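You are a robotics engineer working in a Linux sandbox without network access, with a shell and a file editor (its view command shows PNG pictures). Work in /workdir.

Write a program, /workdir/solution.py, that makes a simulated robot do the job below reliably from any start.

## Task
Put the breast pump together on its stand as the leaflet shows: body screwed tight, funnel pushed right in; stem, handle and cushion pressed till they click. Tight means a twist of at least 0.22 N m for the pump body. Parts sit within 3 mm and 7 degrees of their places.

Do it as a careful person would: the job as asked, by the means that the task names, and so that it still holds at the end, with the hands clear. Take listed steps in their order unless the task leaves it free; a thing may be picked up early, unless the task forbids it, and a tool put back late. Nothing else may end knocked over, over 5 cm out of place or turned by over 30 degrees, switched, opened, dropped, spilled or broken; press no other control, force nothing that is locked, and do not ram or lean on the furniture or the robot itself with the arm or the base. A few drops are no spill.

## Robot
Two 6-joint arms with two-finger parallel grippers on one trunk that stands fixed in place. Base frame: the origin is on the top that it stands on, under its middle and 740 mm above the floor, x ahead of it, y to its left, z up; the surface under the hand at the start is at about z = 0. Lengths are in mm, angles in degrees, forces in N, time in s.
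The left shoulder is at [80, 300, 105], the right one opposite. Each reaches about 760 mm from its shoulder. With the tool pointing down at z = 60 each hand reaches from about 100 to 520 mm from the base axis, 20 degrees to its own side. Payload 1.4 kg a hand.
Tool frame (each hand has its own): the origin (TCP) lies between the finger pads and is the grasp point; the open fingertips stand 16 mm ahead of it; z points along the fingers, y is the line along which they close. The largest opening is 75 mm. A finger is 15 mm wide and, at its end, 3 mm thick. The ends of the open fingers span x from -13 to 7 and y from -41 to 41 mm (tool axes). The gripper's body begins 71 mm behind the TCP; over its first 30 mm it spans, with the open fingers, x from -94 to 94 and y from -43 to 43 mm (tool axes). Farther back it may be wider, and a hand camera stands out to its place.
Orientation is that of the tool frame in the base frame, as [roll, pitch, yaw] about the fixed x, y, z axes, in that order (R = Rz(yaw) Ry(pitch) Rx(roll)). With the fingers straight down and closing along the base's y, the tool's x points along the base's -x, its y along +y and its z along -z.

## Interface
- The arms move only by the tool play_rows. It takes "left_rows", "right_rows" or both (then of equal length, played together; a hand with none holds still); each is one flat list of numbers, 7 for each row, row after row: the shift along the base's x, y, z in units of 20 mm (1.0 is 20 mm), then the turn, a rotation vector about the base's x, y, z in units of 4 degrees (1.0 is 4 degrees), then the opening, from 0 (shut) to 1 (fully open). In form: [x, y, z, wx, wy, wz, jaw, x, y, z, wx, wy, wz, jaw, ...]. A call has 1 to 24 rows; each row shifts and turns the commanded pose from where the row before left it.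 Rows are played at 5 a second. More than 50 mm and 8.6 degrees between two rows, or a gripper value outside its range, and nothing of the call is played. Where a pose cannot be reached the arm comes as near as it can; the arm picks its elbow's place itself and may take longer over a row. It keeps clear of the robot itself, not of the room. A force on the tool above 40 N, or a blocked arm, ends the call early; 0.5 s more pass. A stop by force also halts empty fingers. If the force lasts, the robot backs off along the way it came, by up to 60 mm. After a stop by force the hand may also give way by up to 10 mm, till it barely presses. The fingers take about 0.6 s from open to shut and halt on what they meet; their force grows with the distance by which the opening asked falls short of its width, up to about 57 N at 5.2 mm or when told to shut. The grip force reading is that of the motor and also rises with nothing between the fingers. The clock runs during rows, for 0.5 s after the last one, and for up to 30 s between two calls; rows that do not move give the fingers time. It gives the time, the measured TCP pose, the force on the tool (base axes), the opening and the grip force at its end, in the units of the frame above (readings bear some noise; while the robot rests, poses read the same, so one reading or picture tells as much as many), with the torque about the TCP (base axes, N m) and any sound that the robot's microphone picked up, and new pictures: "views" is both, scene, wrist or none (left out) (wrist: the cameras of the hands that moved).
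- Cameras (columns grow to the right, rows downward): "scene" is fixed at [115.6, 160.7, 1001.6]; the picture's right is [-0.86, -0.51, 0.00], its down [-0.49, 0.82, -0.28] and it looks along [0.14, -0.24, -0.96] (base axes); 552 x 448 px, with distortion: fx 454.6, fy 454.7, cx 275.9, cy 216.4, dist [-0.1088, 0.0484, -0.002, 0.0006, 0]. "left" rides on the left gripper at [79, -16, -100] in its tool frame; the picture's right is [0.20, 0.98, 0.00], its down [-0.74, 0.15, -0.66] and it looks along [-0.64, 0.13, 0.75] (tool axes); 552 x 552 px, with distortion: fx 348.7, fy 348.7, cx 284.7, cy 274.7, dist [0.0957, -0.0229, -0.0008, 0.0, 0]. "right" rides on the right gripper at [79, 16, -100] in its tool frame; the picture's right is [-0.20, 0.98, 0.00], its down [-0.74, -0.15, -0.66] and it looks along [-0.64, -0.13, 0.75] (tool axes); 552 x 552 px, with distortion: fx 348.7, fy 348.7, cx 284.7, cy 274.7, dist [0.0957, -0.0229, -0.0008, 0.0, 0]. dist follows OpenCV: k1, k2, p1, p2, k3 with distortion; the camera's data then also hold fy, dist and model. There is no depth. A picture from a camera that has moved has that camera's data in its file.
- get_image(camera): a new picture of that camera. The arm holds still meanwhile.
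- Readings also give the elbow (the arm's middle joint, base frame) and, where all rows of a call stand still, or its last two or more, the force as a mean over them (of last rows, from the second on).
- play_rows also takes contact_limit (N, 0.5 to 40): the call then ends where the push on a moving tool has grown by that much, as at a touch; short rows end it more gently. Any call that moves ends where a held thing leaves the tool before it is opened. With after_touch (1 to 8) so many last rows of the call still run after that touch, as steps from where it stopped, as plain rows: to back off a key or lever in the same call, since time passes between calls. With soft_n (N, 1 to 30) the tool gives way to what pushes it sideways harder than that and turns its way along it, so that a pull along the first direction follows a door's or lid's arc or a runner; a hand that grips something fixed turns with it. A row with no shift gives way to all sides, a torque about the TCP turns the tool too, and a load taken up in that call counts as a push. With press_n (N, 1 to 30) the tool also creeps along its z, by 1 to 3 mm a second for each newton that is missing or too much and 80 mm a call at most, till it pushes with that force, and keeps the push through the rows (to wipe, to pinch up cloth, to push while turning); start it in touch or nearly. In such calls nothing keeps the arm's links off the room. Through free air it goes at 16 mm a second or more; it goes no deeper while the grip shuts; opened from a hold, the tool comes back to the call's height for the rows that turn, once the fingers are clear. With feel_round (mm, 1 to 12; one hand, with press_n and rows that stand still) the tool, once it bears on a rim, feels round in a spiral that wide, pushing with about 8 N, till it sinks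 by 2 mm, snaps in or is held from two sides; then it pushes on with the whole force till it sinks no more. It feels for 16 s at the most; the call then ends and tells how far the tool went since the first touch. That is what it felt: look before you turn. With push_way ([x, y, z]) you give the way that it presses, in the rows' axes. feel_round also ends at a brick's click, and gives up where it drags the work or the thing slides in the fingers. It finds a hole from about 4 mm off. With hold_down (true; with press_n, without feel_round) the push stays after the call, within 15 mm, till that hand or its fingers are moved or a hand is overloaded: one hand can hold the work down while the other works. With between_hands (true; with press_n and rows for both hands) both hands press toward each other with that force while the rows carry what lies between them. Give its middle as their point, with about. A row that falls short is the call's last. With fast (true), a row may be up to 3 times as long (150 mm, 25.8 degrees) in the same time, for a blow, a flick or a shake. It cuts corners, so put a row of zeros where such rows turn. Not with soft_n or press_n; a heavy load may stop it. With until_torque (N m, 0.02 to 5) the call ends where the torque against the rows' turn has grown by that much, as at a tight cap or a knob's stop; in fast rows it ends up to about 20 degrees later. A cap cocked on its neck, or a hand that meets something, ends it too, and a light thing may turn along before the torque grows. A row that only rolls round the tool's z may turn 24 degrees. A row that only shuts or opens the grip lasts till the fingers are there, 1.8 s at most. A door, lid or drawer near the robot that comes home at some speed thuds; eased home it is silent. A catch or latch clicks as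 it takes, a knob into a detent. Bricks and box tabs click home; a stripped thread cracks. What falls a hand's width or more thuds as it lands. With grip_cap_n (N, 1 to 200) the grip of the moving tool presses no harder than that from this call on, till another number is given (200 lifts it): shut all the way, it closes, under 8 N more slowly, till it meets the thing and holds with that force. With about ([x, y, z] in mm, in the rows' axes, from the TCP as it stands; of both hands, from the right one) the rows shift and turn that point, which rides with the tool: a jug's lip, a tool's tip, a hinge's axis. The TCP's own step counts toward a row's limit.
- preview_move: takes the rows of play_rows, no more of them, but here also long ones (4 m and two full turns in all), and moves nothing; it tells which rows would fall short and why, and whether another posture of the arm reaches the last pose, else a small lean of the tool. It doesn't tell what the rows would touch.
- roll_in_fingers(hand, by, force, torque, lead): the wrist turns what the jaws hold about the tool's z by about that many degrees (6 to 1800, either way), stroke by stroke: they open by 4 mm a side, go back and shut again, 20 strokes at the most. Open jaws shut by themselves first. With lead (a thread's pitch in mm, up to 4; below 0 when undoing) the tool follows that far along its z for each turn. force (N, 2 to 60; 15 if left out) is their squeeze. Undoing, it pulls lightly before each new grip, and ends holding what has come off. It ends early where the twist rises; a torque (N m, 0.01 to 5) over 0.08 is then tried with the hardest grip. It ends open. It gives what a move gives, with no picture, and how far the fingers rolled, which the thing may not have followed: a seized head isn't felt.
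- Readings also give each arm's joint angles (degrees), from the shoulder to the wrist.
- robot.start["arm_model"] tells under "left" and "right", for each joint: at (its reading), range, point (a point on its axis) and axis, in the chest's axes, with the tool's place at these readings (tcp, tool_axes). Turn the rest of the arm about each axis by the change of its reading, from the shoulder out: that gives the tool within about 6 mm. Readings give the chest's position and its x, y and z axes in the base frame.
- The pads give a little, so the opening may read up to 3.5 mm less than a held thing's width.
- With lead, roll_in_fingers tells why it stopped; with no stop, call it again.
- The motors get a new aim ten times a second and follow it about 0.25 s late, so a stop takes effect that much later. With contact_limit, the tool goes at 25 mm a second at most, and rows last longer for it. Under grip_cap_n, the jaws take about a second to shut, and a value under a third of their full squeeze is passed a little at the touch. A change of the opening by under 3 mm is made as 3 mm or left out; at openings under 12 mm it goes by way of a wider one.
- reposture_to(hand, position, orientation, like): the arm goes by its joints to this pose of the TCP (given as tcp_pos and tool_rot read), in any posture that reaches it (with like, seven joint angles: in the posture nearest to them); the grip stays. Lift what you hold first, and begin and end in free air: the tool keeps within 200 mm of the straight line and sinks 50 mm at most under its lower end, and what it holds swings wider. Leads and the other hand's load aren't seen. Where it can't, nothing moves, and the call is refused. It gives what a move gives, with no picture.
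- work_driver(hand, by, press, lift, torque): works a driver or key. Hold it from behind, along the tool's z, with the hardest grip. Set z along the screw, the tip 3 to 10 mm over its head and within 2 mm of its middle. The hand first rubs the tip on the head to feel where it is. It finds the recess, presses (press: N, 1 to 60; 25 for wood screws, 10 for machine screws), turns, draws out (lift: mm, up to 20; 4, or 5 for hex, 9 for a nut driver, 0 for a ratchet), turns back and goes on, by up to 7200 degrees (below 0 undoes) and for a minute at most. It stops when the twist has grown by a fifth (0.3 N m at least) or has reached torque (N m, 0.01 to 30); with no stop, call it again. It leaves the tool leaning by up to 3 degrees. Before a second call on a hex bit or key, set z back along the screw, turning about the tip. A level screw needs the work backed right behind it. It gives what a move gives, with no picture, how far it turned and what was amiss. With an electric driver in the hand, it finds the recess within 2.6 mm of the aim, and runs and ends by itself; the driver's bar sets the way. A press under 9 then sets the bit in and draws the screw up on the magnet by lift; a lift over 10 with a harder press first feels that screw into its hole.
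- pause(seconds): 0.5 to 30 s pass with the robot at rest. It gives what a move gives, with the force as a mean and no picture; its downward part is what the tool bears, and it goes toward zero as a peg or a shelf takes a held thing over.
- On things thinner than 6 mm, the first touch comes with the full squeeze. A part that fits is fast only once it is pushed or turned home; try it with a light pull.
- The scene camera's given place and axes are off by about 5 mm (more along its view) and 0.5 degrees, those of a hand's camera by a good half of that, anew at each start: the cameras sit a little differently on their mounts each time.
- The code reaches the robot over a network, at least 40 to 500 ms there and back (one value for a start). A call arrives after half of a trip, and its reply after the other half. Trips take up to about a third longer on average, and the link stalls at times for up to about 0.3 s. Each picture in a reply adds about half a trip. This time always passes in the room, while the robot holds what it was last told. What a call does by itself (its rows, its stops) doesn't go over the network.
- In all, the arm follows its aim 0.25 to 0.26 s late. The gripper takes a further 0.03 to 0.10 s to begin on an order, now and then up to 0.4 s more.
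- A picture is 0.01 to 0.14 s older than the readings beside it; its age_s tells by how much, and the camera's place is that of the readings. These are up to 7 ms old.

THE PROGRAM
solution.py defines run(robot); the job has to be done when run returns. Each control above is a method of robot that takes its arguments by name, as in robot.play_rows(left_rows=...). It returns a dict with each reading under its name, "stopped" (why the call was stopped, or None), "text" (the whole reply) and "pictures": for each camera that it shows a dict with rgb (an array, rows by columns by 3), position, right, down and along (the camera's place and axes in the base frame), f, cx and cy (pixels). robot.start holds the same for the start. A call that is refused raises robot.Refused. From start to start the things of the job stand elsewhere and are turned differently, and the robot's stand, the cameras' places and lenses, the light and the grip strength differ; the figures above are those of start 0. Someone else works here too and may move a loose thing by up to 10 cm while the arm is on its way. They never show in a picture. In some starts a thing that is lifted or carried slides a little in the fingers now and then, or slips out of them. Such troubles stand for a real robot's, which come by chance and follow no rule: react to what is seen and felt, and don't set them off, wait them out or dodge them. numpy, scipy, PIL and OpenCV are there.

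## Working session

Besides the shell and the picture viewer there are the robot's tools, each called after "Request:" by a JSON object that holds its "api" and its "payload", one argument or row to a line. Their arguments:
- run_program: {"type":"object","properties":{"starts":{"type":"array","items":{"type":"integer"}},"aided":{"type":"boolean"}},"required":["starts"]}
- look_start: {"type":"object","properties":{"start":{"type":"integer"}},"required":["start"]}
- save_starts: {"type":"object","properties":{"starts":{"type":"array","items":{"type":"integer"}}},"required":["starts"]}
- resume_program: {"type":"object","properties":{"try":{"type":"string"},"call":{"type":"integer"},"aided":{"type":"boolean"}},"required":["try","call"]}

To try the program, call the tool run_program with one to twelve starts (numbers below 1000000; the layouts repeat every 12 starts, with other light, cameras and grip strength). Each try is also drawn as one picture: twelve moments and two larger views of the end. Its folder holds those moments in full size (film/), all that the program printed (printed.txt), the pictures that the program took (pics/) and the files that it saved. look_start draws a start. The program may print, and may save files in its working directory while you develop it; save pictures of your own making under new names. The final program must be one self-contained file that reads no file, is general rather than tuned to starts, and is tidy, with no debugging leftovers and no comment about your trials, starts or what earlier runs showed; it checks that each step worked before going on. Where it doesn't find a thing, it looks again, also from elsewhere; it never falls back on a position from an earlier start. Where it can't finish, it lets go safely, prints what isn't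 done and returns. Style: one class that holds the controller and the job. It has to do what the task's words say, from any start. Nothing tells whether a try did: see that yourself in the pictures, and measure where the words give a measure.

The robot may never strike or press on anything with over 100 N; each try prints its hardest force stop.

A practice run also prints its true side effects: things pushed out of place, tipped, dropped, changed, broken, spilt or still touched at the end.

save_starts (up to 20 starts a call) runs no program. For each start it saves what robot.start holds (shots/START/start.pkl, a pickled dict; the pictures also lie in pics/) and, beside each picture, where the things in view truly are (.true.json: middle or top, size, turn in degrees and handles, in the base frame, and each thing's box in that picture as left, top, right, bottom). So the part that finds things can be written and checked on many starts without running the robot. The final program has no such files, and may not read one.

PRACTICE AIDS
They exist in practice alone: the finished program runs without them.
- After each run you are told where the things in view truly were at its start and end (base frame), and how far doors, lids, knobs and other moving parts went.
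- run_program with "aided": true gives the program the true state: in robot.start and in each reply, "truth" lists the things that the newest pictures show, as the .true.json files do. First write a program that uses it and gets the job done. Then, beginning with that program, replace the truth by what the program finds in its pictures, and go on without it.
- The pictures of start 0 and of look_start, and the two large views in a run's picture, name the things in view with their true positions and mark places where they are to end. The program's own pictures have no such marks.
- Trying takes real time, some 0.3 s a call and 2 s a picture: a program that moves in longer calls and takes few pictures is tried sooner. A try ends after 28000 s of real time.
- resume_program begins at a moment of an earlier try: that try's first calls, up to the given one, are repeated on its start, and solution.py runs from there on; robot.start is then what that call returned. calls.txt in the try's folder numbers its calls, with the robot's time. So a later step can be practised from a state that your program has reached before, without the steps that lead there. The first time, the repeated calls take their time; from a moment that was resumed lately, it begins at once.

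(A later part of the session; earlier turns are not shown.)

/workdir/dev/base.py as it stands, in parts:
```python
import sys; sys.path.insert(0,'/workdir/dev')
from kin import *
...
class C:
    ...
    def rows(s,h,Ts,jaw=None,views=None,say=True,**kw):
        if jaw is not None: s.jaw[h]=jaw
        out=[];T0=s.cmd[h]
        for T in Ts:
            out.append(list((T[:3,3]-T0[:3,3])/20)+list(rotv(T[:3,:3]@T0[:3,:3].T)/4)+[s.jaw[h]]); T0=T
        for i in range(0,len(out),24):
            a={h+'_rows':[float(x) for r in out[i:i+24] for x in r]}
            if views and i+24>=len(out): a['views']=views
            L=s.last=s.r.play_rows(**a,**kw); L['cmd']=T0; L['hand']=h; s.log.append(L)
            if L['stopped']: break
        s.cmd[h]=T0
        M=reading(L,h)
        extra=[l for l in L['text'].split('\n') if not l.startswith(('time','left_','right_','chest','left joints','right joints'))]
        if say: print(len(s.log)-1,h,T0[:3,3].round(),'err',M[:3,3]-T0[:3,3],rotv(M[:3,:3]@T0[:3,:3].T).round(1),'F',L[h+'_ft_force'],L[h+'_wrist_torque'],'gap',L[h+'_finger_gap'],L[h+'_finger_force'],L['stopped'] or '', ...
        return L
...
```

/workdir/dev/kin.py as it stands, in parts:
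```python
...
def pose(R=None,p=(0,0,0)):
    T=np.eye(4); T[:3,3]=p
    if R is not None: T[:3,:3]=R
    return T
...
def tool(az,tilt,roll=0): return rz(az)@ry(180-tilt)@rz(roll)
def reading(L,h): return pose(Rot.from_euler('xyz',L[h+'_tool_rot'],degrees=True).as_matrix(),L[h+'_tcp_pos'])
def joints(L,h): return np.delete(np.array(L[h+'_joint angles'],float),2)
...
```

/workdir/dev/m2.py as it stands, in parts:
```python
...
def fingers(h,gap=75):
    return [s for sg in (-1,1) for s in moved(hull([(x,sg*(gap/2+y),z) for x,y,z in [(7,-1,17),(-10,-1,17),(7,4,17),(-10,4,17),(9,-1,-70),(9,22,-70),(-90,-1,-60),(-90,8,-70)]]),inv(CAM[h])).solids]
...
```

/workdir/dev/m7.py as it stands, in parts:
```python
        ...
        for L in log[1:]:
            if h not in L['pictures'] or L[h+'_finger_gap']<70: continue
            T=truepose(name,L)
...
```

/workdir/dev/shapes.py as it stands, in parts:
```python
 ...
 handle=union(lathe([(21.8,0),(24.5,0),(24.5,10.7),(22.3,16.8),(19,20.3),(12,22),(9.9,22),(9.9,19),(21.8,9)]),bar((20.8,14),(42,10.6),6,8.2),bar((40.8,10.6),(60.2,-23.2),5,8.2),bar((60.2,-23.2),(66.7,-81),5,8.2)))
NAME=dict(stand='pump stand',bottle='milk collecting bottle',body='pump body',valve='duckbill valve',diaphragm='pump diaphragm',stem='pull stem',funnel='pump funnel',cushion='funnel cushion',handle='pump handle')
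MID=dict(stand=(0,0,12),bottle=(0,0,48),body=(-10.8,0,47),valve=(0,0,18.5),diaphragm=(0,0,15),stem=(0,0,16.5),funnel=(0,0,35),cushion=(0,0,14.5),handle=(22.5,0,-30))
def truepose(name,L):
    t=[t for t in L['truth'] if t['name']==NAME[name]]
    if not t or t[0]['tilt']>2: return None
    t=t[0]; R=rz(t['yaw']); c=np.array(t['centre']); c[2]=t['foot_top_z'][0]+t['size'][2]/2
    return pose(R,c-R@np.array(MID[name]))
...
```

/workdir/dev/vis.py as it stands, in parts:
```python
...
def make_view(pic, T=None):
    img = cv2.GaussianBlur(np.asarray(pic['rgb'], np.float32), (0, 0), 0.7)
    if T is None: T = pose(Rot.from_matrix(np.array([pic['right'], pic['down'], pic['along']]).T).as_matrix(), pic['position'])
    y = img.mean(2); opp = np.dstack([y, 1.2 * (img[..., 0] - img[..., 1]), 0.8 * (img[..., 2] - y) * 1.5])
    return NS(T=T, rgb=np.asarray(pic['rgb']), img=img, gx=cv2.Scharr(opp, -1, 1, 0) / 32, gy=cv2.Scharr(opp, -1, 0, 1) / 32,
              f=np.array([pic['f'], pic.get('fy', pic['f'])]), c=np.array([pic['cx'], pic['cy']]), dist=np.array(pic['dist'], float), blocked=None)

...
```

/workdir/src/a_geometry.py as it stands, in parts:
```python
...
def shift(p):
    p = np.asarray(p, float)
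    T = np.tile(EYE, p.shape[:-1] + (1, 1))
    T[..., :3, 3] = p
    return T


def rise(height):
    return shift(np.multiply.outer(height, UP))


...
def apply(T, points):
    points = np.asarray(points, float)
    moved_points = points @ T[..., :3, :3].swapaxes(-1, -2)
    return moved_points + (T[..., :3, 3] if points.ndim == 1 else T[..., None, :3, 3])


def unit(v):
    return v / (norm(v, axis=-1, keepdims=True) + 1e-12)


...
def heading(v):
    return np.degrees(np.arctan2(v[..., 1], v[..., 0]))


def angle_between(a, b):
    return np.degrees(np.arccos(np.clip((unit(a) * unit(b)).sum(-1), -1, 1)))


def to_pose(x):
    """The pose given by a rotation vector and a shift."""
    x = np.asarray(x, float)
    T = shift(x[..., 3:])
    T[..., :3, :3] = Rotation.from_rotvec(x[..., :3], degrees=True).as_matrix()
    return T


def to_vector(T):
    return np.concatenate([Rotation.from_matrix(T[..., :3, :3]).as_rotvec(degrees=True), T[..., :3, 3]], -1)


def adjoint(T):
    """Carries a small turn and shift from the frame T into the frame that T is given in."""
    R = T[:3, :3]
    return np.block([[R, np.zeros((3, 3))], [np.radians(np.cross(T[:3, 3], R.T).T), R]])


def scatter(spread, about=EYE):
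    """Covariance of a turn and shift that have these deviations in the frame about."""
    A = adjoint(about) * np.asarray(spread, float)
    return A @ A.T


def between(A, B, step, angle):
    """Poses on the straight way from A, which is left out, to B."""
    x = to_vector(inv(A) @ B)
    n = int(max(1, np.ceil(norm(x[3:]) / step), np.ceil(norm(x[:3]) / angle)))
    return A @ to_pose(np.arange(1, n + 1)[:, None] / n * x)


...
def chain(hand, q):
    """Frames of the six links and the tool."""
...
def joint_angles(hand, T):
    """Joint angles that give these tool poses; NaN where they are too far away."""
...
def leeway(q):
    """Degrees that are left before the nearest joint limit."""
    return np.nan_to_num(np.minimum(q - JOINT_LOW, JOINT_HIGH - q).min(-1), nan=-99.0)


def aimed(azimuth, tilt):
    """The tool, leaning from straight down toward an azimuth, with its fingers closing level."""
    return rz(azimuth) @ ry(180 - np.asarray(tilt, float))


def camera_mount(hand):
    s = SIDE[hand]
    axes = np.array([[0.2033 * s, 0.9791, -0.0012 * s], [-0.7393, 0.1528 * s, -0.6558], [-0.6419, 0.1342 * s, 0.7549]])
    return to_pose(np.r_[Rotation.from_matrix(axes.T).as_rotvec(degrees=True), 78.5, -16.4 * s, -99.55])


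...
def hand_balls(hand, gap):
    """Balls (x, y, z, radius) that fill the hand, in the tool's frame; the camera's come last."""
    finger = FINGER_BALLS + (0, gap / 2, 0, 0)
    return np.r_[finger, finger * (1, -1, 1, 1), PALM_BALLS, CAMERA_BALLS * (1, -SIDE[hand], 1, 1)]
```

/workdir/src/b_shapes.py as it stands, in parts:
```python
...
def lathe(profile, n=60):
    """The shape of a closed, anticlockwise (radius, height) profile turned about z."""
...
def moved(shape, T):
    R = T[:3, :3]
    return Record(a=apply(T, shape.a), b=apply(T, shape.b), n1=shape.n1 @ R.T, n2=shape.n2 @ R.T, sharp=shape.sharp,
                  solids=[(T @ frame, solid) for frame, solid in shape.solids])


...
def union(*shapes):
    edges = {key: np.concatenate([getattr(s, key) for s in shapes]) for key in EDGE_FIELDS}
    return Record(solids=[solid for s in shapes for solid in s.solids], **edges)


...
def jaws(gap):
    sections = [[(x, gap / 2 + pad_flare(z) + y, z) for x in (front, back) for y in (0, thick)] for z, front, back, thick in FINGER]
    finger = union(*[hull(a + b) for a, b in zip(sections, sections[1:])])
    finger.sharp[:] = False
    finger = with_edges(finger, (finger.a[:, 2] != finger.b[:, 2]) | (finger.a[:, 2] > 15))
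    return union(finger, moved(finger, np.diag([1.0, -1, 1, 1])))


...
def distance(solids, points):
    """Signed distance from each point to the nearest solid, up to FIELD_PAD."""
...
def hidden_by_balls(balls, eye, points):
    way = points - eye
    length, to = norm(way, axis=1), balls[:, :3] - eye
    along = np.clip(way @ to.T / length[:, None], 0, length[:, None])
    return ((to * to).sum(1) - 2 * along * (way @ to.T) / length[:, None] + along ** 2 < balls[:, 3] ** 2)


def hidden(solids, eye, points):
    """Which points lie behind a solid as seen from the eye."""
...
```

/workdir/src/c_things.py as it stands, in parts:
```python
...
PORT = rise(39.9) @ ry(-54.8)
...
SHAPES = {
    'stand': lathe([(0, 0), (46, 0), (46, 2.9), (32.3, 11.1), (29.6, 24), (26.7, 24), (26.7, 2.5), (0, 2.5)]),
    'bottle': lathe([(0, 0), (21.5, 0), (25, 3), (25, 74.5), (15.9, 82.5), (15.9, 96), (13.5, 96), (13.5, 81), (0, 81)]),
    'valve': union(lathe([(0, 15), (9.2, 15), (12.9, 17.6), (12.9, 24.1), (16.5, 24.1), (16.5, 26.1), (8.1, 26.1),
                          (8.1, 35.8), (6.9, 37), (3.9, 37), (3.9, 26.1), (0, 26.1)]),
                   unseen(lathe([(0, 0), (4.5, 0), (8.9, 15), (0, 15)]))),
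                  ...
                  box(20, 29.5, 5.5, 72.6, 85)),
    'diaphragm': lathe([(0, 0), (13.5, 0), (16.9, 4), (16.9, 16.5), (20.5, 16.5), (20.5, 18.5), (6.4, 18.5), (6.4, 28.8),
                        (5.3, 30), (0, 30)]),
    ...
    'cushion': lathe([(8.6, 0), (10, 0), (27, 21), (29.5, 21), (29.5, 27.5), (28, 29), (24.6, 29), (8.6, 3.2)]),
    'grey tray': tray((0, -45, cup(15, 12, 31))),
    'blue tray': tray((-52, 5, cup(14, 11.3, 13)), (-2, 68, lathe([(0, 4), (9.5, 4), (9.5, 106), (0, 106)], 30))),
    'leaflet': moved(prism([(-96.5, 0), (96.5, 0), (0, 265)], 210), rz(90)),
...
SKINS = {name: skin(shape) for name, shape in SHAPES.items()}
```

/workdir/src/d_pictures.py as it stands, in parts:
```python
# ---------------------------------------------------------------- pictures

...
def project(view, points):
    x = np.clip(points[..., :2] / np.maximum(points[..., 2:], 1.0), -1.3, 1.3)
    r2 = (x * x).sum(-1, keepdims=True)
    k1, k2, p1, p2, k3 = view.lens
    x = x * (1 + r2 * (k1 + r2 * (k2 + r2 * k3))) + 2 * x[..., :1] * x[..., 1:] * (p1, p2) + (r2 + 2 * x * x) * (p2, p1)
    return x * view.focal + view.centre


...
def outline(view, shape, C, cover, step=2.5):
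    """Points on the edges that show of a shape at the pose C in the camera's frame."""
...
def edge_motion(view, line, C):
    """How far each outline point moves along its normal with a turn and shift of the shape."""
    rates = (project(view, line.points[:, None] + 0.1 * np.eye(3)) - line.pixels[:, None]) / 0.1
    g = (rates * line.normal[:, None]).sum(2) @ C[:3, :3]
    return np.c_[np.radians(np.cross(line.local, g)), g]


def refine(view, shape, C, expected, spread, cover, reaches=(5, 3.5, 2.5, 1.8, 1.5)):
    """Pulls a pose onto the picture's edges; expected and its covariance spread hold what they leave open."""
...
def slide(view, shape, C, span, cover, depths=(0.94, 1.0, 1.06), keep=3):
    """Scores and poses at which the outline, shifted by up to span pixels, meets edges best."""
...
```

View /workdir/pics/m.png

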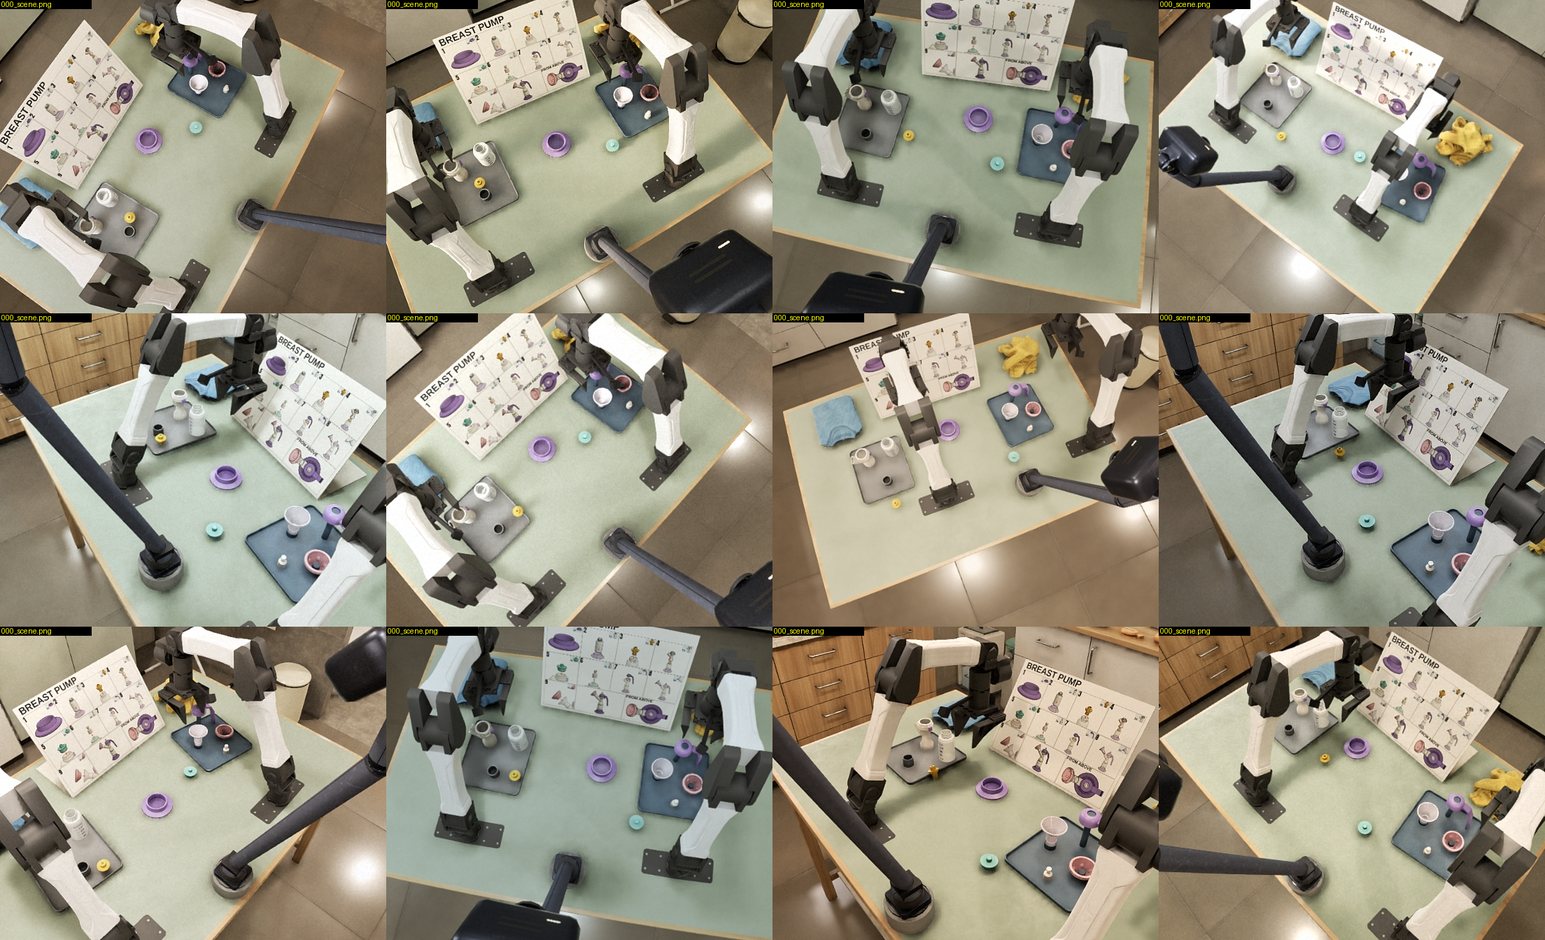

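```bash
cd /workdir/src && cat > e_core.py <<'E'
# ---------------------------------------------------------------- the job

FIXED = union(lathe([(0, 0), (48, 0), (48, 80), (28, 110), (28, 700), (0, 700)], 8),
              *[moved(shape, shift(place * (1, 1, 0))) for place in SHOULDER.values()
                for shape in (box(-38, 38, 102, 0, 22), lathe([(0, 0), (45, 0), (45, 105), (0, 105)], 8))])
DRIFT = scatter((0.2, 0.2, 0.2, 0.5, 0.5, 0.5))
ROOM = 12.0


class PumpJob:
    """Keeps the estimate of the scene, moves the arms and works through the leaflet's steps."""

    def __init__(self, robot):
        self.robot = robot
        self.random = np.random.default_rng(0)
        self.nodes, self.arms, self.heard = {}, {}, ''
        self.seated = []
        self.cov = np.diag(np.tile([0.6, 0.6, 0.6, 3, 3, 3, 15, 15, 15], 2) ** 2)
        for k, hand in enumerate(SIDE):
            arm = self.arms[hand] = Record(at=slice(9 * k, 9 * k + 9), error=np.zeros(9), trim=np.zeros(6), opening=FULL_GAP,
                                           held=None)
            self.read_arm(hand, robot.start)
            arm.aim = arm.q
            self.put(hand, None, EYE, DRIFT)
            self.put(hand + ' camera', hand, camera_mount(hand), scatter((0.25, 0.25, 0.25, 3, 3, 3)))
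        scene = robot.start['pictures']['scene']
        turned = Rotation.from_matrix(np.array([scene['right'], scene['down'], scene['along']]).T).as_rotvec(degrees=True)
        self.put('scene camera', None, to_pose(np.r_[turned, scene['position']]), scatter((0.5, 0.5, 0.5, 5, 5, 10)))
        for hand, arm in self.arms.items():
            self.observe(hand, None, chain(hand, arm.q)[-1], np.diag([0, 0, 0, 1, 1, 1]) / 4.0 ** 2)

    # ------------------------------------------------------------ the estimate
    # Each hand, camera and thing is a node with a pose in its parent's frame. The filter's state holds
    # the errors of these poses and, for each arm, the errors of its joint readings and of its base.

    def put(self, name, parent, local, spread):
        """Starts a node anew, with nothing known of it but this pose and covariance."""
        if name not in self.nodes:
            self.nodes[name] = Record(at=slice(len(self.cov), len(self.cov) + 6))
            self.cov = np.pad(self.cov, (0, 6))
        node = self.nodes[name]
        node.parent, node.local, node.known = parent, local, True
        self.cov[node.at] = self.cov[:, node.at] = 0
        self.cov[node.at, node.at] = spread

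    def loosen(self, name, spread):
        at = self.nodes[name].at
        self.cov[at, at] += spread

    def things(self):
        return [name for name in SHAPES if name in self.nodes and self.nodes[name].known]

    def frames(self, hand, q):
        error = self.arms[hand].error
        return shift(error[6:]) @ chain(hand, q + error[:6])

    def solve(self, hand, T):
        """The joint readings at which the tool truly has these poses."""
        error = self.arms[hand].error
        return joint_angles(hand, shift(-error[6:]) @ T @ inv(self.nodes[hand].local)) - error[:6]

    def locate(self, name):
        """A node's pose in the base frame, and how that turns and shifts with the filter's state."""
        if name is None:
            return EYE, np.zeros((6, len(self.cov)))
        node = self.nodes[name]
        T, J = self.locate(node.parent)
        if name in SIDE:
            arm, s = self.arms[name], SIDE[name]
            links = self.frames(name, arm.q)
            axes = [sign * adjoint(link)[:, axis] for link, axis, sign in zip(links, (2, 1, 1, 1, 2, 0), (-s, 1, 1, 1, s, -s))]
            T, J[:, arm.at] = links[-1], np.c_[np.array(axes).T, np.eye(6)[:, 3:]]
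        T = T @ node.local
        J[:, node.at] = adjoint(T)
        return T, J

    def where(self, name):
        return self.locate(name)[0]

    def relative(self, name, reference):
        (T, J), (base, J_base) = self.locate(name), self.locate(reference)
        return inv(base) @ T, adjoint(inv(T)) @ (J - J_base)

    def observe(self, name, reference, seen, information):
        """Takes in that a node was seen at this pose in the frame of another."""
        T, J = self.relative(name, reference)
        gain = self.cov @ J.T @ np.linalg.solve(np.eye(6) + information @ J @ self.cov @ J.T, information)
        change = gain @ to_vector(inv(T) @ seen)
        self.cov -= gain @ (J @ self.cov)
        self.cov = (self.cov + self.cov.T) / 2
        for arm in self.arms.values():
            arm.error = arm.error + change[arm.at]
        for node in self.nodes.values():
            node.local = node.local @ to_pose(change[node.at])

    def attach(self, name, parent):
        """From now on the node moves with this parent."""
        node, A = self.nodes[name], np.eye(len(self.cov))
        node.local, A[node.at] = self.relative(name, parent)
        node.parent, self.cov = parent, A @ self.cov @ A.T

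    def lineage(self, name):
        return [] if name is None else [name] + self.lineage(self.nodes[name].parent)

    def riding_on(self, name):
        return [thing for thing in self.things() if name in self.lineage(thing)]

    # ------------------------------------------------------------ the arms

    def read_arm(self, hand, reply):
        arm = self.arms[hand]
        turned = Rotation.from_euler('xyz', reply[hand + '_tool_rot'], degrees=True).as_rotvec(degrees=True)
        arm.q = joint_angles(hand, to_pose(np.r_[turned, reply[hand + '_tcp_pos']]))
        arm.gap, arm.force = reply[hand + '_finger_gap'], np.array(reply[hand + '_ft_force'])
        arm.torque = np.array(reply[hand + '_wrist_torque'])

    def call(self, control, **arguments):
        reply = getattr(self.robot, control)(**arguments)
        self.heard += reply['text'].lower()
        for hand, arm in self.arms.items():
            before = arm.q
            self.read_arm(hand, reply)
            node, kept = self.nodes[hand], np.exp(-np.abs(arm.q - before).max() / 50)
            node.local = to_pose(kept * to_vector(node.local))
            self.cov[node.at] *= kept
            self.cov[:, node.at] *= kept
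            self.loosen(hand, (1 - kept ** 2) * DRIFT)
        return reply

    def play(self, paths, **options):
        """Plays a list of joint angles for each given hand, then a row at rest; tells whether they ran through."""
        count, rows = max(len(path) for path in paths.values()) + 1, {}
        for hand, path in paths.items():
            arm = self.arms[hand]
            q = np.array([arm.aim, *path])
            T = chain(hand, q[np.minimum(np.arange(count + 1), len(path))])[:, -1]
            rows[hand] = np.c_[np.diff(T[:, :3, 3], axis=0) / 20, to_vector(T[1:] @ inv(T[:-1]))[:, :3] / 4,
                               np.full(count, arm.opening / FULL_GAP)]
            arm.aim = q[-1]
        for k in range(0, count, 24):
            reply = self.call('play_rows', **{hand + '_rows': r[k:k + 24].ravel().tolist() for hand, r in rows.items()}, **options)
            if reply['stopped'] or any('out of reach' in key for key in reply):
                for hand in paths:
                    self.arms[hand].aim, self.arms[hand].trim = self.arms[hand].q, np.zeros(6)
                return False
        return True

    def joint_steps(self, hand, a, b, step, angle):
        """Joint angles from a, which is left out, to b, so close that the tool moves by no more than step and angle."""
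        T = chain(hand, np.linspace(a, b, 9))[:, -1]
        x = to_vector(inv(T[:-1]) @ T[1:])
        n = int(np.ceil(8 * max(norm(x[:, 3:], axis=1).max() / step, norm(x[:, :3], axis=1).max() / angle, 0.1)))
        return np.linspace(a, b, n + 1)[1:]

    def follow(self, hand, poses, **options):
        """Takes the tool through these true poses."""
        arm, q = self.arms[hand], self.solve(hand, np.array(poses))
        if leeway(q).min() < -2:
            raise RuntimeError(f'the {hand} arm cannot reach that far')
        q = np.r_[[arm.aim], q + arm.trim]
        return self.play({hand: np.concatenate([self.joint_steps(hand, a, b, 40, 8) for a, b in zip(q, q[1:])])}, **options)

    def move(self, hand, T, step=12.0, **options):
        return self.follow(hand, between(self.where(hand), T, step, step / 2.5), **options)

    def settle(self, hand, T, tolerance=0.4):
        """Makes up for the joints' give and friction until the tool is at T."""
        arm = self.arms[hand]
        for _ in range(4):
            miss = to_vector(inv(self.where(hand)) @ T)
            if norm(miss[3:]) < tolerance and norm(miss[:3]) < 1.5 * tolerance:
                return
            arm.trim = np.clip(arm.aim - arm.q, -2, 2)
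            self.follow(hand, [T])

    def set_opening(self, hand, opening, **options):
        self.arms[hand].opening = opening
        self.play({hand: [self.arms[hand].aim] * 3}, **options)

    # ------------------------------------------------------------ keeping clear

    def balls(self, hand, q, gap):
        """Centres, for each set of joint angles, and radii of the balls that fill an arm."""
        links = self.frames(hand, q)
        groups = [(links[..., k, :, :], np.array(balls, float)) for k, balls in LINK_BALLS.items()]
        groups.append((links[..., 6, :, :] @ self.nodes[hand].local, hand_balls(hand, gap)))
        return np.concatenate([apply(T, balls[:, :3]) for T, balls in groups], -2), np.concatenate([b[:, 3] for _, b in groups])

    def solids(self, names, view_from=EYE):
        poses = {name: view_from @ self.where(name) for name in names}
        return [(poses[name] @ frame, solid) for name in names for frame, solid in SHAPES[name].solids]

    def clearance(self, hand, q, gap=None, ignore=(), laden=False, alone=False):
        """The least room round an arm at each set of joint angles; laden counts what it holds, alone leaves out the other arm."""
        arm, other = self.arms[hand], self.arms[OTHER[hand]]
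        centres, radii = self.balls(hand, q, arm.gap if gap is None else gap)
        own = norm(centres[:, :6] - centres[:, -4, None], axis=2).min(1) - radii[0] - radii[-4]
        carried = self.riding_on(hand)
        if laden and carried:
            load = np.concatenate([apply(self.relative(name, hand)[0], SKINS[name]) for name in carried])
            centres = np.concatenate([centres, apply(self.frames(hand, q)[:, -1] @ self.nodes[hand].local, load)], 1)
            radii = np.r_[radii, np.ones(len(load))]
        centres, radii = centres[:, 2:], radii[2:]
        points = centres.reshape(-1, 3)
        obstacles = self.solids([name for name in self.things() if name not in carried and name not in ignore])
        room = np.minimum(distance(obstacles + FIXED.solids, points), points[:, 2])
        if not alone:
            theirs, sizes = self.balls(OTHER[hand], other.q, other.gap)
            coarse = (sizes > 10) | (np.arange(len(sizes)) % 5 == 0)
            near = np.flatnonzero((np.abs(points - theirs.mean(0)) < np.abs(theirs - theirs.mean(0)).max(0) + 110).all(1))
            room[near] = np.minimum(room[near], (cdist(points[near], theirs[coarse]) - sizes[coarse] - 10).min(1))
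        return np.minimum(own, (room.reshape(len(q), -1) - radii).min(1))

    def route(self, hand, goal):
        """Joint angles to pass through on a free way to the goal."""
        start = self.arms[hand].q
        ends = np.array([start, goal])
        tight, tips = self.clearance(hand, ends, laden=True) - 1, chain(hand, ends)[:, -1, :3, 3]

        def free(*corners):
            for a, b in zip(corners, corners[1:]):
                q = self.joint_steps(hand, a, b, 10, 4)
                wanted = (tight + 0.1 * cdist(chain(hand, q)[:, -1, :3, 3], tips)).min(1).clip(max=ROOM)
                if (leeway(q) < min(leeway(ends).min(), 2)).any() or (self.clearance(hand, q, laden=True) < wanted).any():
                    return False
            return True

        def shortened(way):
            for k in range(len(way) - 2, 0, -1):
                if free(way[k - 1], way[k + 1]):
                    del way[k]
            return way[1:]

        if free(start, goal):
            return [goal]
        trees = [[start]], [[goal]]
        for attempt in range(400):
            ours, theirs = trees[attempt % 2], trees[1 - attempt % 2]
            way = ours[0 if attempt < 8 else self.random.integers(len(ours))]
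            if attempt < 8:
                q = way[-1] + np.array([0, -1, 0, 0.3, 0, 0]) * 7 * (1 + attempt // 2)
            else:
                q = way[-1] + self.random.normal(size=(6, 6)) * self.random.uniform(4, 30)
                q = np.clip(q, JOINT_LOW + 4, JOINT_HIGH - 4)
                q = q[self.clearance(hand, q, laden=True).argmax()]
            q = np.clip(q, JOINT_LOW + 4, JOINT_HIGH - 4)
            if free(way[-1], q):
                ours.append(way + [q])
                for rest in sorted(theirs, key=lambda w: norm(w[-1] - q))[:2]:
                    if free(q, rest[-1]):
                        return shortened((ours[-1] + rest[::-1])[::1 - attempt % 2 * 2])
        raise RuntimeError(f'no free way for the {hand} arm')

    def travel(self, hand, T):
        """Takes the tool to T on a way that keeps clear of everything known."""
        arm, goal = self.arms[hand], self.solve(hand, T)
        if leeway(goal) < -1:
            raise RuntimeError(f'the {hand} arm cannot reach that far')
        corners, path = [arm.aim] + self.route(hand, goal), []
        for a, b in zip(corners, corners[1:]):
            path += [*self.joint_steps(hand, a, b, 30, 8), b]
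        arm.trim = np.zeros(6)
        if not self.play({hand: path}):
            raise RuntimeError(f'the {hand} arm was stopped on its way')

    def rest(self, hand):
        T = shift(SHOULDER[hand] + (170, 50 * SIDE[hand], 125)) @ aimed(15 * SIDE[hand], 25)
        if np.abs(self.arms[hand].q - self.solve(hand, T)).max() > 5:
            self.travel(hand, T)

    # ------------------------------------------------------------ measuring

    def picture(self, camera):
        view = make_view(self.call('get_image', camera=camera)['pictures'][camera])
        view.camera = camera + ' camera'
        return view

    def cover(self, view, name):
        """What may hide a thing, in the camera's frame."""
        W = inv(self.where(view.camera))
        balls = [self.balls(hand, arm.q, arm.gap) for hand, arm in self.arms.items()]
        balls = np.concatenate([np.c_[apply(W, centres), radii + 0.8] for centres, radii in balls])
        return Record(balls=balls[(balls[:, 2] > 0) & (norm(balls[:, :3], axis=1) > balls[:, 3] + 15)],
                      solids=self.solids([thing for thing in self.things() if thing != name], W))

    def calibrate_mount(self, hand, picture):
        """Finds how a hand's camera sits from where the fingers show in its picture."""
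        view, shape, bare = make_view(picture), jaws(self.arms[hand].gap), Record(balls=np.zeros((0, 4)), solids=[])
        C, J = self.relative(hand, hand + ' camera')
        fits = [refine(view, shape, C @ shift(offset), C, J @ self.cov @ J.T, bare, (14, 10, 8, 6, 4, 3, 2, 1.5))
                for offset in np.r_[np.zeros((1, 3)), 4 * np.eye(3), -4 * np.eye(3)]]
        fit = max(fits, key=lambda f: f.quality)
        if fit.quality > 0.4:
            self.observe(hand, hand + ' camera', fit.pose, softened(fit.information, scatter((0.1, 0.1, 0.1, 0.3, 0.3, 0.3))))

    def fit(self, view, name, slack=0.0, starts=(EYE,)):
        """The best fit of a thing near where it is expected, or None where too little of it would show."""
        shape, cover = SHAPES[name], self.cover(view, name)
        C, J = self.relative(name, view.camera)
        spread = J @ self.cov @ J.T + slack
        line = outline(view, shape, C, cover, step=4)
        if line.shown < 0.3 or line.weight.sum() < 8:
            return None
        motion = edge_motion(view, line, C)
        blur = np.sqrt(np.percentile((motion @ spread * motion).sum(1), 90))
        poses = [C @ start for start in starts]
        if blur > 1.5:
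            slid = [found for T in poses for found in slide(view, shape, T, 3 * blur + 3, cover)]
            poses = [C] + [T for _, T in sorted(slid, key=lambda found: -found[0])[:3]]
        firmness = np.linalg.inv(spread + scatter((0.5,) * 6))
        fits = [refine(view, shape, T, C, 4 * spread + scatter((1.5, 1.5, 1.5, 1, 1, 1)), cover) for T in poses]
        for fit in fits:
            miss = to_vector(inv(C) @ fit.pose)
            fit.surprise = miss @ firmness @ miss
        return max(fits, key=lambda f: f.quality * min(1, f.shown / line.shown + 0.2) - 0.002 * min(f.surprise, 50))

    def take_in(self, view, name, fit):
        sight = inv(fit.pose)[:3, 3] - SKINS[name].mean(0)
        noise = scatter((0.4, 0.4, 0.4, 0.25, 0.25, 0.25), shift(SKINS[name].mean(0)))
        noise[3:, 3:] += np.outer(sight, sight) * (0.2 / np.ptp(SKINS[name], axis=0).mean() + 0.004) ** 2
        self.observe(name, view.camera, fit.pose, softened(fit.information, noise / fit.shown))

    def measure(self, view, name):
        """Updates a thing from a picture: True where it was seen, False where it is missing, None where it is hidden."""
        fit = self.fit(view, name)
        if fit is None:
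            return None
        if fit.quality < GOOD_FIT:
            return False
        self.take_in(view, name, fit)
        return True

    def look(self, camera, *names):
        view = self.picture(camera)
        return [self.measure(view, name) for name in names]

E
cat >> d_pictures.py <<'E'
GOOD_FIT = 0.4


def softened(information, noise):
    """The information that is left when this noise is added to a measurement."""
    return np.linalg.solve(np.eye(6) + information @ noise, information)


E
cat > f_job.py <<'E'
    # ------------------------------------------------------------ gripping

    def viewpoint(self, hand, point, reach, apart_from=None):
        """A free tool pose from which the hand's camera sees a point from about this far, below the fingers."""
        bearing = heading(point - SHOULDER[hand])
        swing, tilt, far = (g.ravel() for g in np.meshgrid(np.arange(-75, 76, 15), np.arange(0, 71, 10), (1, 1.2, 1.5)))
        sight = unit(np.array([0, -0.36, 1]))
        T = shift(point) @ aimed(bearing + swing, tilt) @ shift(-apply(camera_mount(hand), np.outer(far * reach, sight)))
        q = self.solve(hand, T)
        cost = np.abs(swing) / 90 + np.abs(tilt - 25) / 40 + 3 * far
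        eyes = apply(T, camera_mount(hand)[:3, 3])
        if apart_from is not None:
            cost += np.abs(angle_between(eyes - point, apart_from - point) - 90) / 25
        centres, radii = self.balls(OTHER[hand], self.arms[OTHER[hand]].q, self.arms[OTHER[hand]].gap)
        cost += 2 * hidden_by_balls(np.c_[centres, radii + 5][radii > 5], point, eyes).any(1)
        cost += 2 * hidden(self.solids([n for n in self.things() if distance(self.solids([n]), point[None])[0] > 25]), point, eyes)
        fine = np.flatnonzero(leeway(q) > 4)
        fine = fine[self.clearance(hand, q[fine], laden=True) > 20] if len(fine) else fine
        return T[fine[cost[fine].argmin()]] if len(fine) else None

    def rate_grips(self, hand, name, part_poses, grips, lift, wanted, alone=True):
        """Cost of holding a part at these poses with these grips, and of the way out along lift; inf where it cannot be done."""
        tools = part_poses @ grips.pose
        shape, tools = tools.shape[:-2], tools.reshape(-1, 4, 4)
        opening = np.broadcast_to(grips.opening, shape).ravel()
        q = self.solve(hand, shift(np.outer((0, 0.5, 1), lift))[:, None] @ tools)
        left = leeway(q).min(0)
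        cost = np.where((left > 3) & np.broadcast_to(wanted, shape).ravel(), 3 / np.maximum(left, 1), np.inf)
        for gap in np.unique(opening):
            k = np.flatnonzero(np.isfinite(cost) & (opening == gap))
            if len(k):
                room = self.clearance(hand, q[:, k].reshape(-1, 6), gap, [name], alone=alone).reshape(3, -1).min(0)
                cost[k] += np.where(room > 0.5, 1.5 / np.maximum(room, 0.5), np.inf)
        return (cost + np.nan_to_num(np.abs(q[0, :, 4] - 90) / 90 + np.abs(q[0, :, 5]) / 200)).reshape(shape)

    def choose_grip(self, name):
        """The hand and grip that suit both taking a part up and putting it in its place."""
        part, grips, options = PARTS[name], GRIPS[name], []
        T, seat = self.where(name), self.where(part.on) @ part.seat
        for hand in SIDE:
            take = self.rate_grips(hand, name, T, grips, UP * (part.lift + 15), np.isfinite(grips.cost)) + grips.cost
            give = self.rate_grips(hand, name, seat, grips, seat[:3, 2] * (part.depth + 10), np.isfinite(take).any(1)[:, None])
            cost = take + (give if part.keyed else give.min(1, keepdims=True))
            k = np.unravel_index(cost.argmin(), cost.shape)
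            options.append(Record(cost=cost[k], hand=hand, pose=grips.pose[k], width=grips.width[k[0], 0], opening=grips.opening[k[0], 0]))
        return min(options, key=lambda option: option.cost)

    def pick(self, name, grip):
        hand, arm, part = grip.hand, self.arms[grip.hand], PARTS[name]
        self.rest(OTHER[hand])
        self.set_opening(hand, FULL_GAP)
        self.travel(hand, self.viewpoint(hand, apply(self.where(name), SKINS[name].mean(0)), 200))
        self.look(hand, name)
        arm.opening = grip.opening
        self.travel(hand, rise(part.lift + 15) @ self.where(name) @ grip.pose)
        self.look(hand, name)
        self.settle(hand, rise(part.lift + 15) @ self.where(name) @ grip.pose, 1.0)
        self.move(hand, rise(3) @ self.where(name) @ grip.pose)
        self.look(hand, name)
        self.settle(hand, self.where(name) @ grip.pose)
        self.set_opening(hand, 0, grip_cap_n=part.squeeze)
        self.attach(name, hand)
        arm.held = name
        self.loosen(name, scatter((2, 3, 2, 0.7, 1.5, 0.7), grip.pose))
        self.centre_in_fingers(hand, name)
        self.move(hand, rise(part.lift + 15) @ self.where(hand), 8)
        self.look(hand, name)

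    def centre_in_fingers(self, hand, name):
        """Takes in that the closed fingers hold a round part with its axis midway between them."""
        G = self.relative(name, hand)[0]
        pad = inv(G) @ shift((0, 0, 8))
        axis = unit(G[:3, 2] * (1, 0, 1))
        straight = G @ to_pose(np.r_[G[:3, :3].T @ np.cross(G[:3, 2], axis) * np.degrees(1), 0, 0, 0])
        straight = shift((0, -apply(straight, UP * pad[2, 3])[1], 0)) @ straight
        frame = rise(pad[2, 3]) @ rz(heading(pad[:3, 1]) - 90)
        self.observe(name, hand, straight, np.linalg.inv(scatter((1.5, 1e3, 1e3, 1e3, 0.4, 1e3), frame)))

    def hover(self, hand, name):
        """Brings the held part just before its place, lined up with it; gives its spin there."""
        part, G = PARTS[name], inv(self.relative(name, hand)[0])
        seat = self.where(part.on) @ part.seat
        spins = np.arange(0, 1 if part.keyed else 360, 5)
        held = Record(pose=G, opening=min(FULL_GAP, self.arms[hand].gap + 10))
        cost = self.rate_grips(hand, name, seat @ rz(spins), held, seat[:3, 2] * (part.depth + 15), True)
        if not np.isfinite(cost.min()):
            raise RuntimeError(f'the {name} cannot be brought to its place in this grip')
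        spin = spins[cost.argmin()]
        self.travel(hand, self.tool_for(hand, name, spin, part.depth + 15))
        self.look(hand, part.on, name)
        helper = OTHER[hand]
        mouth = apply(seat, UP * (part.depth + 5))
        T = self.viewpoint(helper, mouth, 210, self.where(hand + ' camera')[:3, 3])
        if T is not None:
            self.travel(helper, T)
            self.look(helper, part.on, name)
        self.move(hand, self.tool_for(hand, name, spin, part.depth + 6))
        self.settle(hand, self.tool_for(hand, name, spin, part.depth + 4))
        self.look(hand, part.on, name)
        if T is not None:
            self.look(helper, part.on, name)
        self.settle(hand, self.tool_for(hand, name, spin, part.depth + 2))
        return spin

    def tool_for(self, hand, name, spin, height):
        """The tool's pose when the held part is this far short of its place."""
        part = PARTS[name]
        return self.where(part.on) @ part.seat @ rz(spin) @ rise(height) @ inv(self.relative(name, hand)[0])

    def let_go(self, hand, name):
        arm, part = self.arms[hand], PARTS[name]
        self.attach(name, part.on)
        arm.held = None
        self.loosen(name, scatter((1, 1, 1, 0.7, 0.7, 1)))
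        self.set_opening(hand, min(FULL_GAP, arm.gap + 16))
        self.move(hand, shift(self.where(name)[:3, 2] * (part.lift + 10)) @ self.where(hand), 8)


def run(robot):
    PumpJob(robot).run()
E
cat >> c_things.py <<'E'
def part(on, seat, depth, lift, bands, keyed=False, squeeze=200):
    return Record(on=on, seat=seat, depth=depth, lift=lift, bands=bands, keyed=keyed, squeeze=squeeze)


# For each part: what it goes on, its pose there, how deep it goes in, how far it is lifted at first, and the round
# bands it may be held by (radius, lowest height for the fingers, place on the pads, best lean of the tool).
PARTS = {
    'bottle': part('stand', rise(2.5), 22, 40, [(25, 45, 3, 30)]),
    'valve': part('bottle', rise(71.9), 24, 20, [(8.1, 27.5, 10, 15)]),
    'body': part('bottle', rise(82), 14, 35, [(21.6, 87, 10, 30), (24.8, 74, 8, 30)]),
    'diaphragm': part('body', rise(77.5), 16.5, 20, [(6.4, 20, 10, 25)]),
    'stem': part('diaphragm', rise(18.5), 11.5, 25, [(9.5, 3, 9, 25)]),
    'handle': part('body', rise(86.1), 12, 25, [(24.5, 1, 9, 25)], keyed=True),
    'funnel': part('body', PORT @ rise(26.1), 26, 15, [(29.4, 60, 8, 0)]),
    'cushion': part('funnel', rise(49), 12, 15, [(29.5, 22, 12, 0)]),
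}
SPINS = np.arange(0, 360, 10)


def grips_of(name):
    """Tool poses in a part's frame, a row for each band and lean and a column for each spin, with their costs."""
    rows = []
    for radius, lowest, pad, best in PARTS[name].bands:
        middle = (np.interp(pad, FINGER[:, 0], FINGER[:, 1]) + np.interp(pad, FINGER[:, 0], FINGER[:, 2])) / 2
        opening = min(FULL_GAP, 2 * radius + 26)
        for lean in np.arange(-42, 85, 7):
            T = aimed(0, lean) @ shift((-middle, 0, -pad))
            T = rz(SPINS) @ rise(lowest - apply(T, [(6.4, 0, 15.5), (-4.1, 0, 15.5), (-14.5, 0, 6.5)])[:, 2].min()) @ T
            room = np.full(len(SPINS), np.inf)
            for gap, height in [(2 * radius + 1.5, 0)] + [(opening, h) for h in (0, 8, 16)]:
                balls = np.r_[hand_balls('left', gap), CAMERA_BALLS]
                d = distance(SHAPES[name].solids, apply(rise(height) @ T, balls[:, :3]).reshape(-1, 3))
                room = np.minimum(room, (d.reshape(len(SPINS), -1) - balls[:, 3]).min(1))
            if room.max() > 0:
                rows.append((T, np.where(room > 0, ((lean - best) / 25) ** 2, np.inf), [2 * radius], [opening]))
    poses, costs, widths, openings = (np.array(column) for column in zip(*rows))
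    return Record(pose=poses, cost=costs, width=widths, opening=openings)


GRIPS = {name: grips_of(name) for name in PARTS}


E
cat > /workdir/dev/build.sh <<'E'
cd /workdir/src && cat [a-z]_*.py > /workdir/dev/pump.py
E
cat > /workdir/dev/harness.py <<'E'
import sys, pickle, time, os, traceback
sys.path.insert(0,'/workdir/dev')
import pump
from pump import *
np.set_printoptions(precision=1,suppress=True,linewidth=200)
NAME={'stand':'pump stand','bottle':'milk collecting bottle','body':'pump body','valve':'duckbill valve','diaphragm':'pump diaphragm','stem':'pull stem','funnel':'pump funnel','cushion':'funnel cushion','handle':'pump handle','grey tray':'grey drying tray','blue tray':'blue drying tray','leaflet':'breast pump leaflet'}
MID={'stand':(0,0,12),'bottle':(0,0,48),'body':(-10.8,0,47),'valve':(0,0,18.5),'diaphragm':(0,0,15),'stem':(0,0,16.5),'funnel':(0,0,35),'cushion':(0,0,14.5),'handle':(22.5,0,-30),'grey tray':(0,0,15.5),'blue tray':(0,0,53),'leaflet':(0,0,132.5)}
def truth_of(L,name):
    for t in L.get('truth',[]) or []:
        if t['name']==NAME[name]: return t
def truepose(t,name):
    c=np.array(t['centre'],float); c[2]=t['foot_top_z'][0]+t['size'][2]/2
    return shift(c)@rz(t['yaw'])@shift(-np.array(MID[name]))
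def draw(view,items,size=300,pad=15):
    ls=[outline(view,s,C,cv,step=1.5) for s,C,cv in items]
    px=np.concatenate([l.pixels for l in ls])
    if not len(px): return np.zeros((50,50,3),np.uint8)
    lo=np.maximum(px.min(0)-pad,0).astype(int); hi=(px.max(0)+pad).astype(int)
    crop=view.rgb[lo[1]:hi[1],lo[0]:hi[0]]; z=size/max(crop.shape[:2])
    im=cv2.resize(crop,None,fx=z,fy=z,interpolation=cv2.INTER_CUBIC)
    for j,l in enumerate(ls):
        for p in ((l.pixels-lo+.5)*z-.5).round().astype(int):
            if 0<=p[1]<im.shape[0] and 0<=p[0]<im.shape[1]: im[p[1],p[0]]=[(255,0,0),(0,0,255),(0,200,0)][j%3]
    return np.ascontiguousarray(im[::-1,::-1]) if view.rgb.shape[0]==552 else im
def tile(ims,path,width=1500):
    rows=[[]]; w=0
    for im in ims:
        if w+im.shape[1]>width and rows[-1]: rows.append([]); w=0
        rows[-1].append(im); w+=im.shape[1]
    W=max(sum(i.shape[1] for i in r) for r in rows); out=np.zeros((sum(max(i.shape[0] for i in r) for r in rows),W,3),np.uint8); y=0
    for r in rows:
        x=0
        for i in r: out[y:y+i.shape[0],x:x+i.shape[1]]=i; x+=i.shape[1]
        y+=max(i.shape[0] for i in r)
    cv2.imwrite(path,out[...,::-1])
_mv=pump.make_view
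def make_view(p):
    v=_mv(p); v.rgb=np.asarray(p['rgb']); return v
pump.make_view=make_view
class Dev(PumpJob):
    def __init__(s,robot,ck=None):
        s.n=0; s.last=robot.start; s.out=open('log.txt','w',buffering=1); s.calls=[('start',{},s.strip(robot.start))]; s.truth={}
        s.note(robot.start); os.makedirs('fits',exist_ok=True)
        if ck: s.__dict__.update(pickle.load(open(ck,'rb'))); s.robot=robot
        else: super().__init__(robot)
    def strip(s,L): return {k:({c:{a:b for a,b in p.items() if a!='rgb'} for c,p in v.items()} if k=='pictures' else v) for k,v in L.items()}
    def note(s,L):
        for n in NAME:
            t=truth_of(L,n)
            if t: s.truth[n]=t
    def say(s,*a): print(f'[{s.n}]',*a,file=s.out)
    def ck(s,tag=''):
        pickle.dump({k:v for k,v in s.__dict__.items() if k not in('robot','out','last','calls')},open(f'ck{s.n}.pkl','wb')); s.say('CHECKPOINT',tag,'cpu',round(time.process_time()))
    def dump(s): pickle.dump(s.calls,open('calls.pkl','wb'))
    def call(s,control,**a):
        s.n+=1; L=s.last=super().call(control,**a); s.calls.append((control,a,s.strip(L))); s.note(L)
        extra=[l for l in L['text'].split('\n') if l.strip() and not l.startswith(('time','left_','right_','chest','left joints','right joints'))] if control!='get_image' else []
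        if extra or L['stopped']: s.say('  !',control,L['stopped'],extra)
        return L
    def tr(s,name):
        t=truth_of(s.last,name)
        if not t: return ''
        T=s.where(name); return f"true {t['centre']} z{t['foot_top_z']} t{t['tilt']} y{t['yaw']:.0f} err {apply(T,MID[name])-t['centre']} t{angle_between(T[:3,2],UP):.1f} y{heading(T[:3,0]):.0f}"
    def fit(s,view,name,*a,**k):
        C=s.relative(name,view.camera)[0]; f=super().fit(view,name,*a,**k)
        if f is None: s.say('   ',view.camera[:5],name,'hidden'); return f
        s.say('   ',view.camera[:5],name,f'q{f.quality:.2f} s{f.shown:.2f} sur{f.surprise:.0f}',to_vector(inv(C)@f.pose))
        im=draw(view,[(SHAPES[name],f.pose,s.cover(view,name))]); cv2.putText(im,f'{s.n} {name[:5]} {f.quality:.2f}',(2,12),0,.45,(255,255,0)); cv2.imwrite(f'fits/{s.n:03d}_{name.replace(" ","")}.png',im[...,::-1])
        return f
    def take_in(s,view,name,fit):
        super().take_in(view,name,fit); t=s.tr(name)
        if t: s.say('        ',t)
    def seed(s):
        for n,t in s.truth.items():
            loose=(.5,.5,5 if n in('body','handle','grey tray','blue tray','leaflet') else .5,4,4,.5)
            s.put(n,None,truepose(t,n),scatter(loose))
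E
sh /workdir/dev/build.sh; cd /workdir/dev; cat > /tmp/a.py <<'E'
import sys,time; sys.path.insert(0,'/workdir/dev')
t=time.time()
from harness import *
print(time.time()-t)
import json,glob
for n,g in GRIPS.items(): print(n,g.pose.shape,[int(round(float(angle_between(p[0,:3,2],-UP))*np.sign(p[0,0,2]))) for p in g.pose],np.isfinite(g.cost).sum(1),len(SKINS[n]))
os.chdir('/tmp')
ims=[]
for st in (0,3,11):
    S=pickle.load(open(f'/workdir/shots/{st}/start.pkl','rb'))
    S['truth']=[t for f in glob.glob(f'/workdir/shots/{st}/pics/*.true.json') for t in json.load(open(f))['things']]
    j=Dev(Record(start=S)); j.seed()
    for h in SIDE: j.calibrate_mount(h,S['pictures'][h]); print(to_vector(inv(camera_mount(h))@j.nodes[h+' camera'].local))
    v=make_view(S['pictures']['scene']); v.camera='scene camera'
    im=cv2.resize(v.rgb,None,fx=1.4,fy=1.4)
    for b in j.cover(v,'').balls: cv2.circle(im,tuple(int(x) for x in project(v,b[:3])*1.4),int(b[3]*v.focal[0]/b[2]*1.4),(255,0,0))
    for n in j.things():
        for p in outline(v,SHAPES[n],j.relative(n,v.camera)[0],j.cover(v,n),1).pixels: im[int(p[1]*1.4),int(p[0]*1.4)]=(0,0,255)
    ims.append(im)
    t=time.time(); g=j.choose_grip('bottle'); print(g.hand,g.cost,time.time()-t)
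tile(ims,'/workdir/pics/m.png',1600)
E
python /tmp/a.py
```

```text
0.9746973514556885
bottle (19, 36, 4, 4) [-42, -35, -28, -21, -14, -7, 0, 7, 14, 21, 28, 35, 42, 49, 56, 63, 70, 77, 84] [36 36 36 36 36 36 36 36 36 36 36 36 36 36 36 36 36 36 36] 300
valve (19, 36, 4, 4) [-42, -35, -28, -21, -14, -7, 0, 7, 14, 21, 28, 35, 42, 49, 56, 63, 70, 77, 84] [36 36 36 36 36 36 36 36 36 36 36 36 36 36 36 36 36 36 36] 74
body (38, 36, 4, 4) [-42, -35, -28, -21, -14, -7, 0, 7, 14, 21, 28, 35, 42, 49, 56, 63, 70, 77, 84, -42, -35, -28, -21, -14, -7, 0, 7, 14, 21, 28, 35, 42, 49, 56, 63, 70, 77, 84] [36 36 36 36 36 36 36 36 36 36 36 36 36 36 36 36 36 36 36 14 16 18 22 22 22 22 22 22 24 24 24 24 24 22 22 20 20 18] 515
diaphragm (19, 36, 4, 4) [-42, -35, -28, -21, -14, -7, 0, 7, 14, 21, 28, 35, 42, 49, 56, 63, 70, 77, 84] [36 36 36 36 36 36 36 36 36 36 36 36 36 36 36 36 36 36 36] 96
stem (19, 36, 4, 4) [-42, -35, -28, -21, -14, -7, 0, 7, 14, 21, 28, 35, 42, 49, 56, 63, 70, 77, 84] [36 36 36 36 36 36 36 36 36 36 36 36 36 36 36 36 36 36 36] 50
handle (19, 36, 4, 4) [-42, -35, -28, -21, -14, -7, 0, 7, 14, 21, 28, 35, 42, 49, 56, 63, 70, 77, 84] [16 16 16 18 18 18 20 20 20 22 20 20 20 20 18 18 16 16 16] 209
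funnel (19, 36, 4, 4) [-42, -35, -28, -21, -14, -7, 0, 7, 14, 21, 28, 35, 42, 49, 56, 63, 70, 77, 84] [36 36 36 36 36 36 36 36 36 36 36 36 36 36 36 36 36 36 36] 260
cushion (19, 36, 4, 4) [-42, -35, -28, -21, -14, -7, 0, 7, 14, 21, 28, 35, 42, 49, 56, 63, 70, 77, 84] [36 36 36 36 36 36 36 36 36 36 36 36 36 36 36 36 36 36 36] 184
[-0.1  0.1  0.2 -0.   2.3  0.2]
[ 0.   0.1  0.1  2.4 -0.3 -3.2]
left 0.6423254588705718 0.1054537296295166
[-0.   0.  -0.   3.1 -1.2 -0.6]
[ 0.  -0.  -0.1 -0.2  0.5 -1.5]
right 0.3891525576113276 0.12544727325439453
[-0.   0.1  0.2  0.7 -0.6 -3.8]
[-0.  -0.  -0.1 -0.8  1.8  3.3]
left 0.37497010175877166 0.09012174606323242
```

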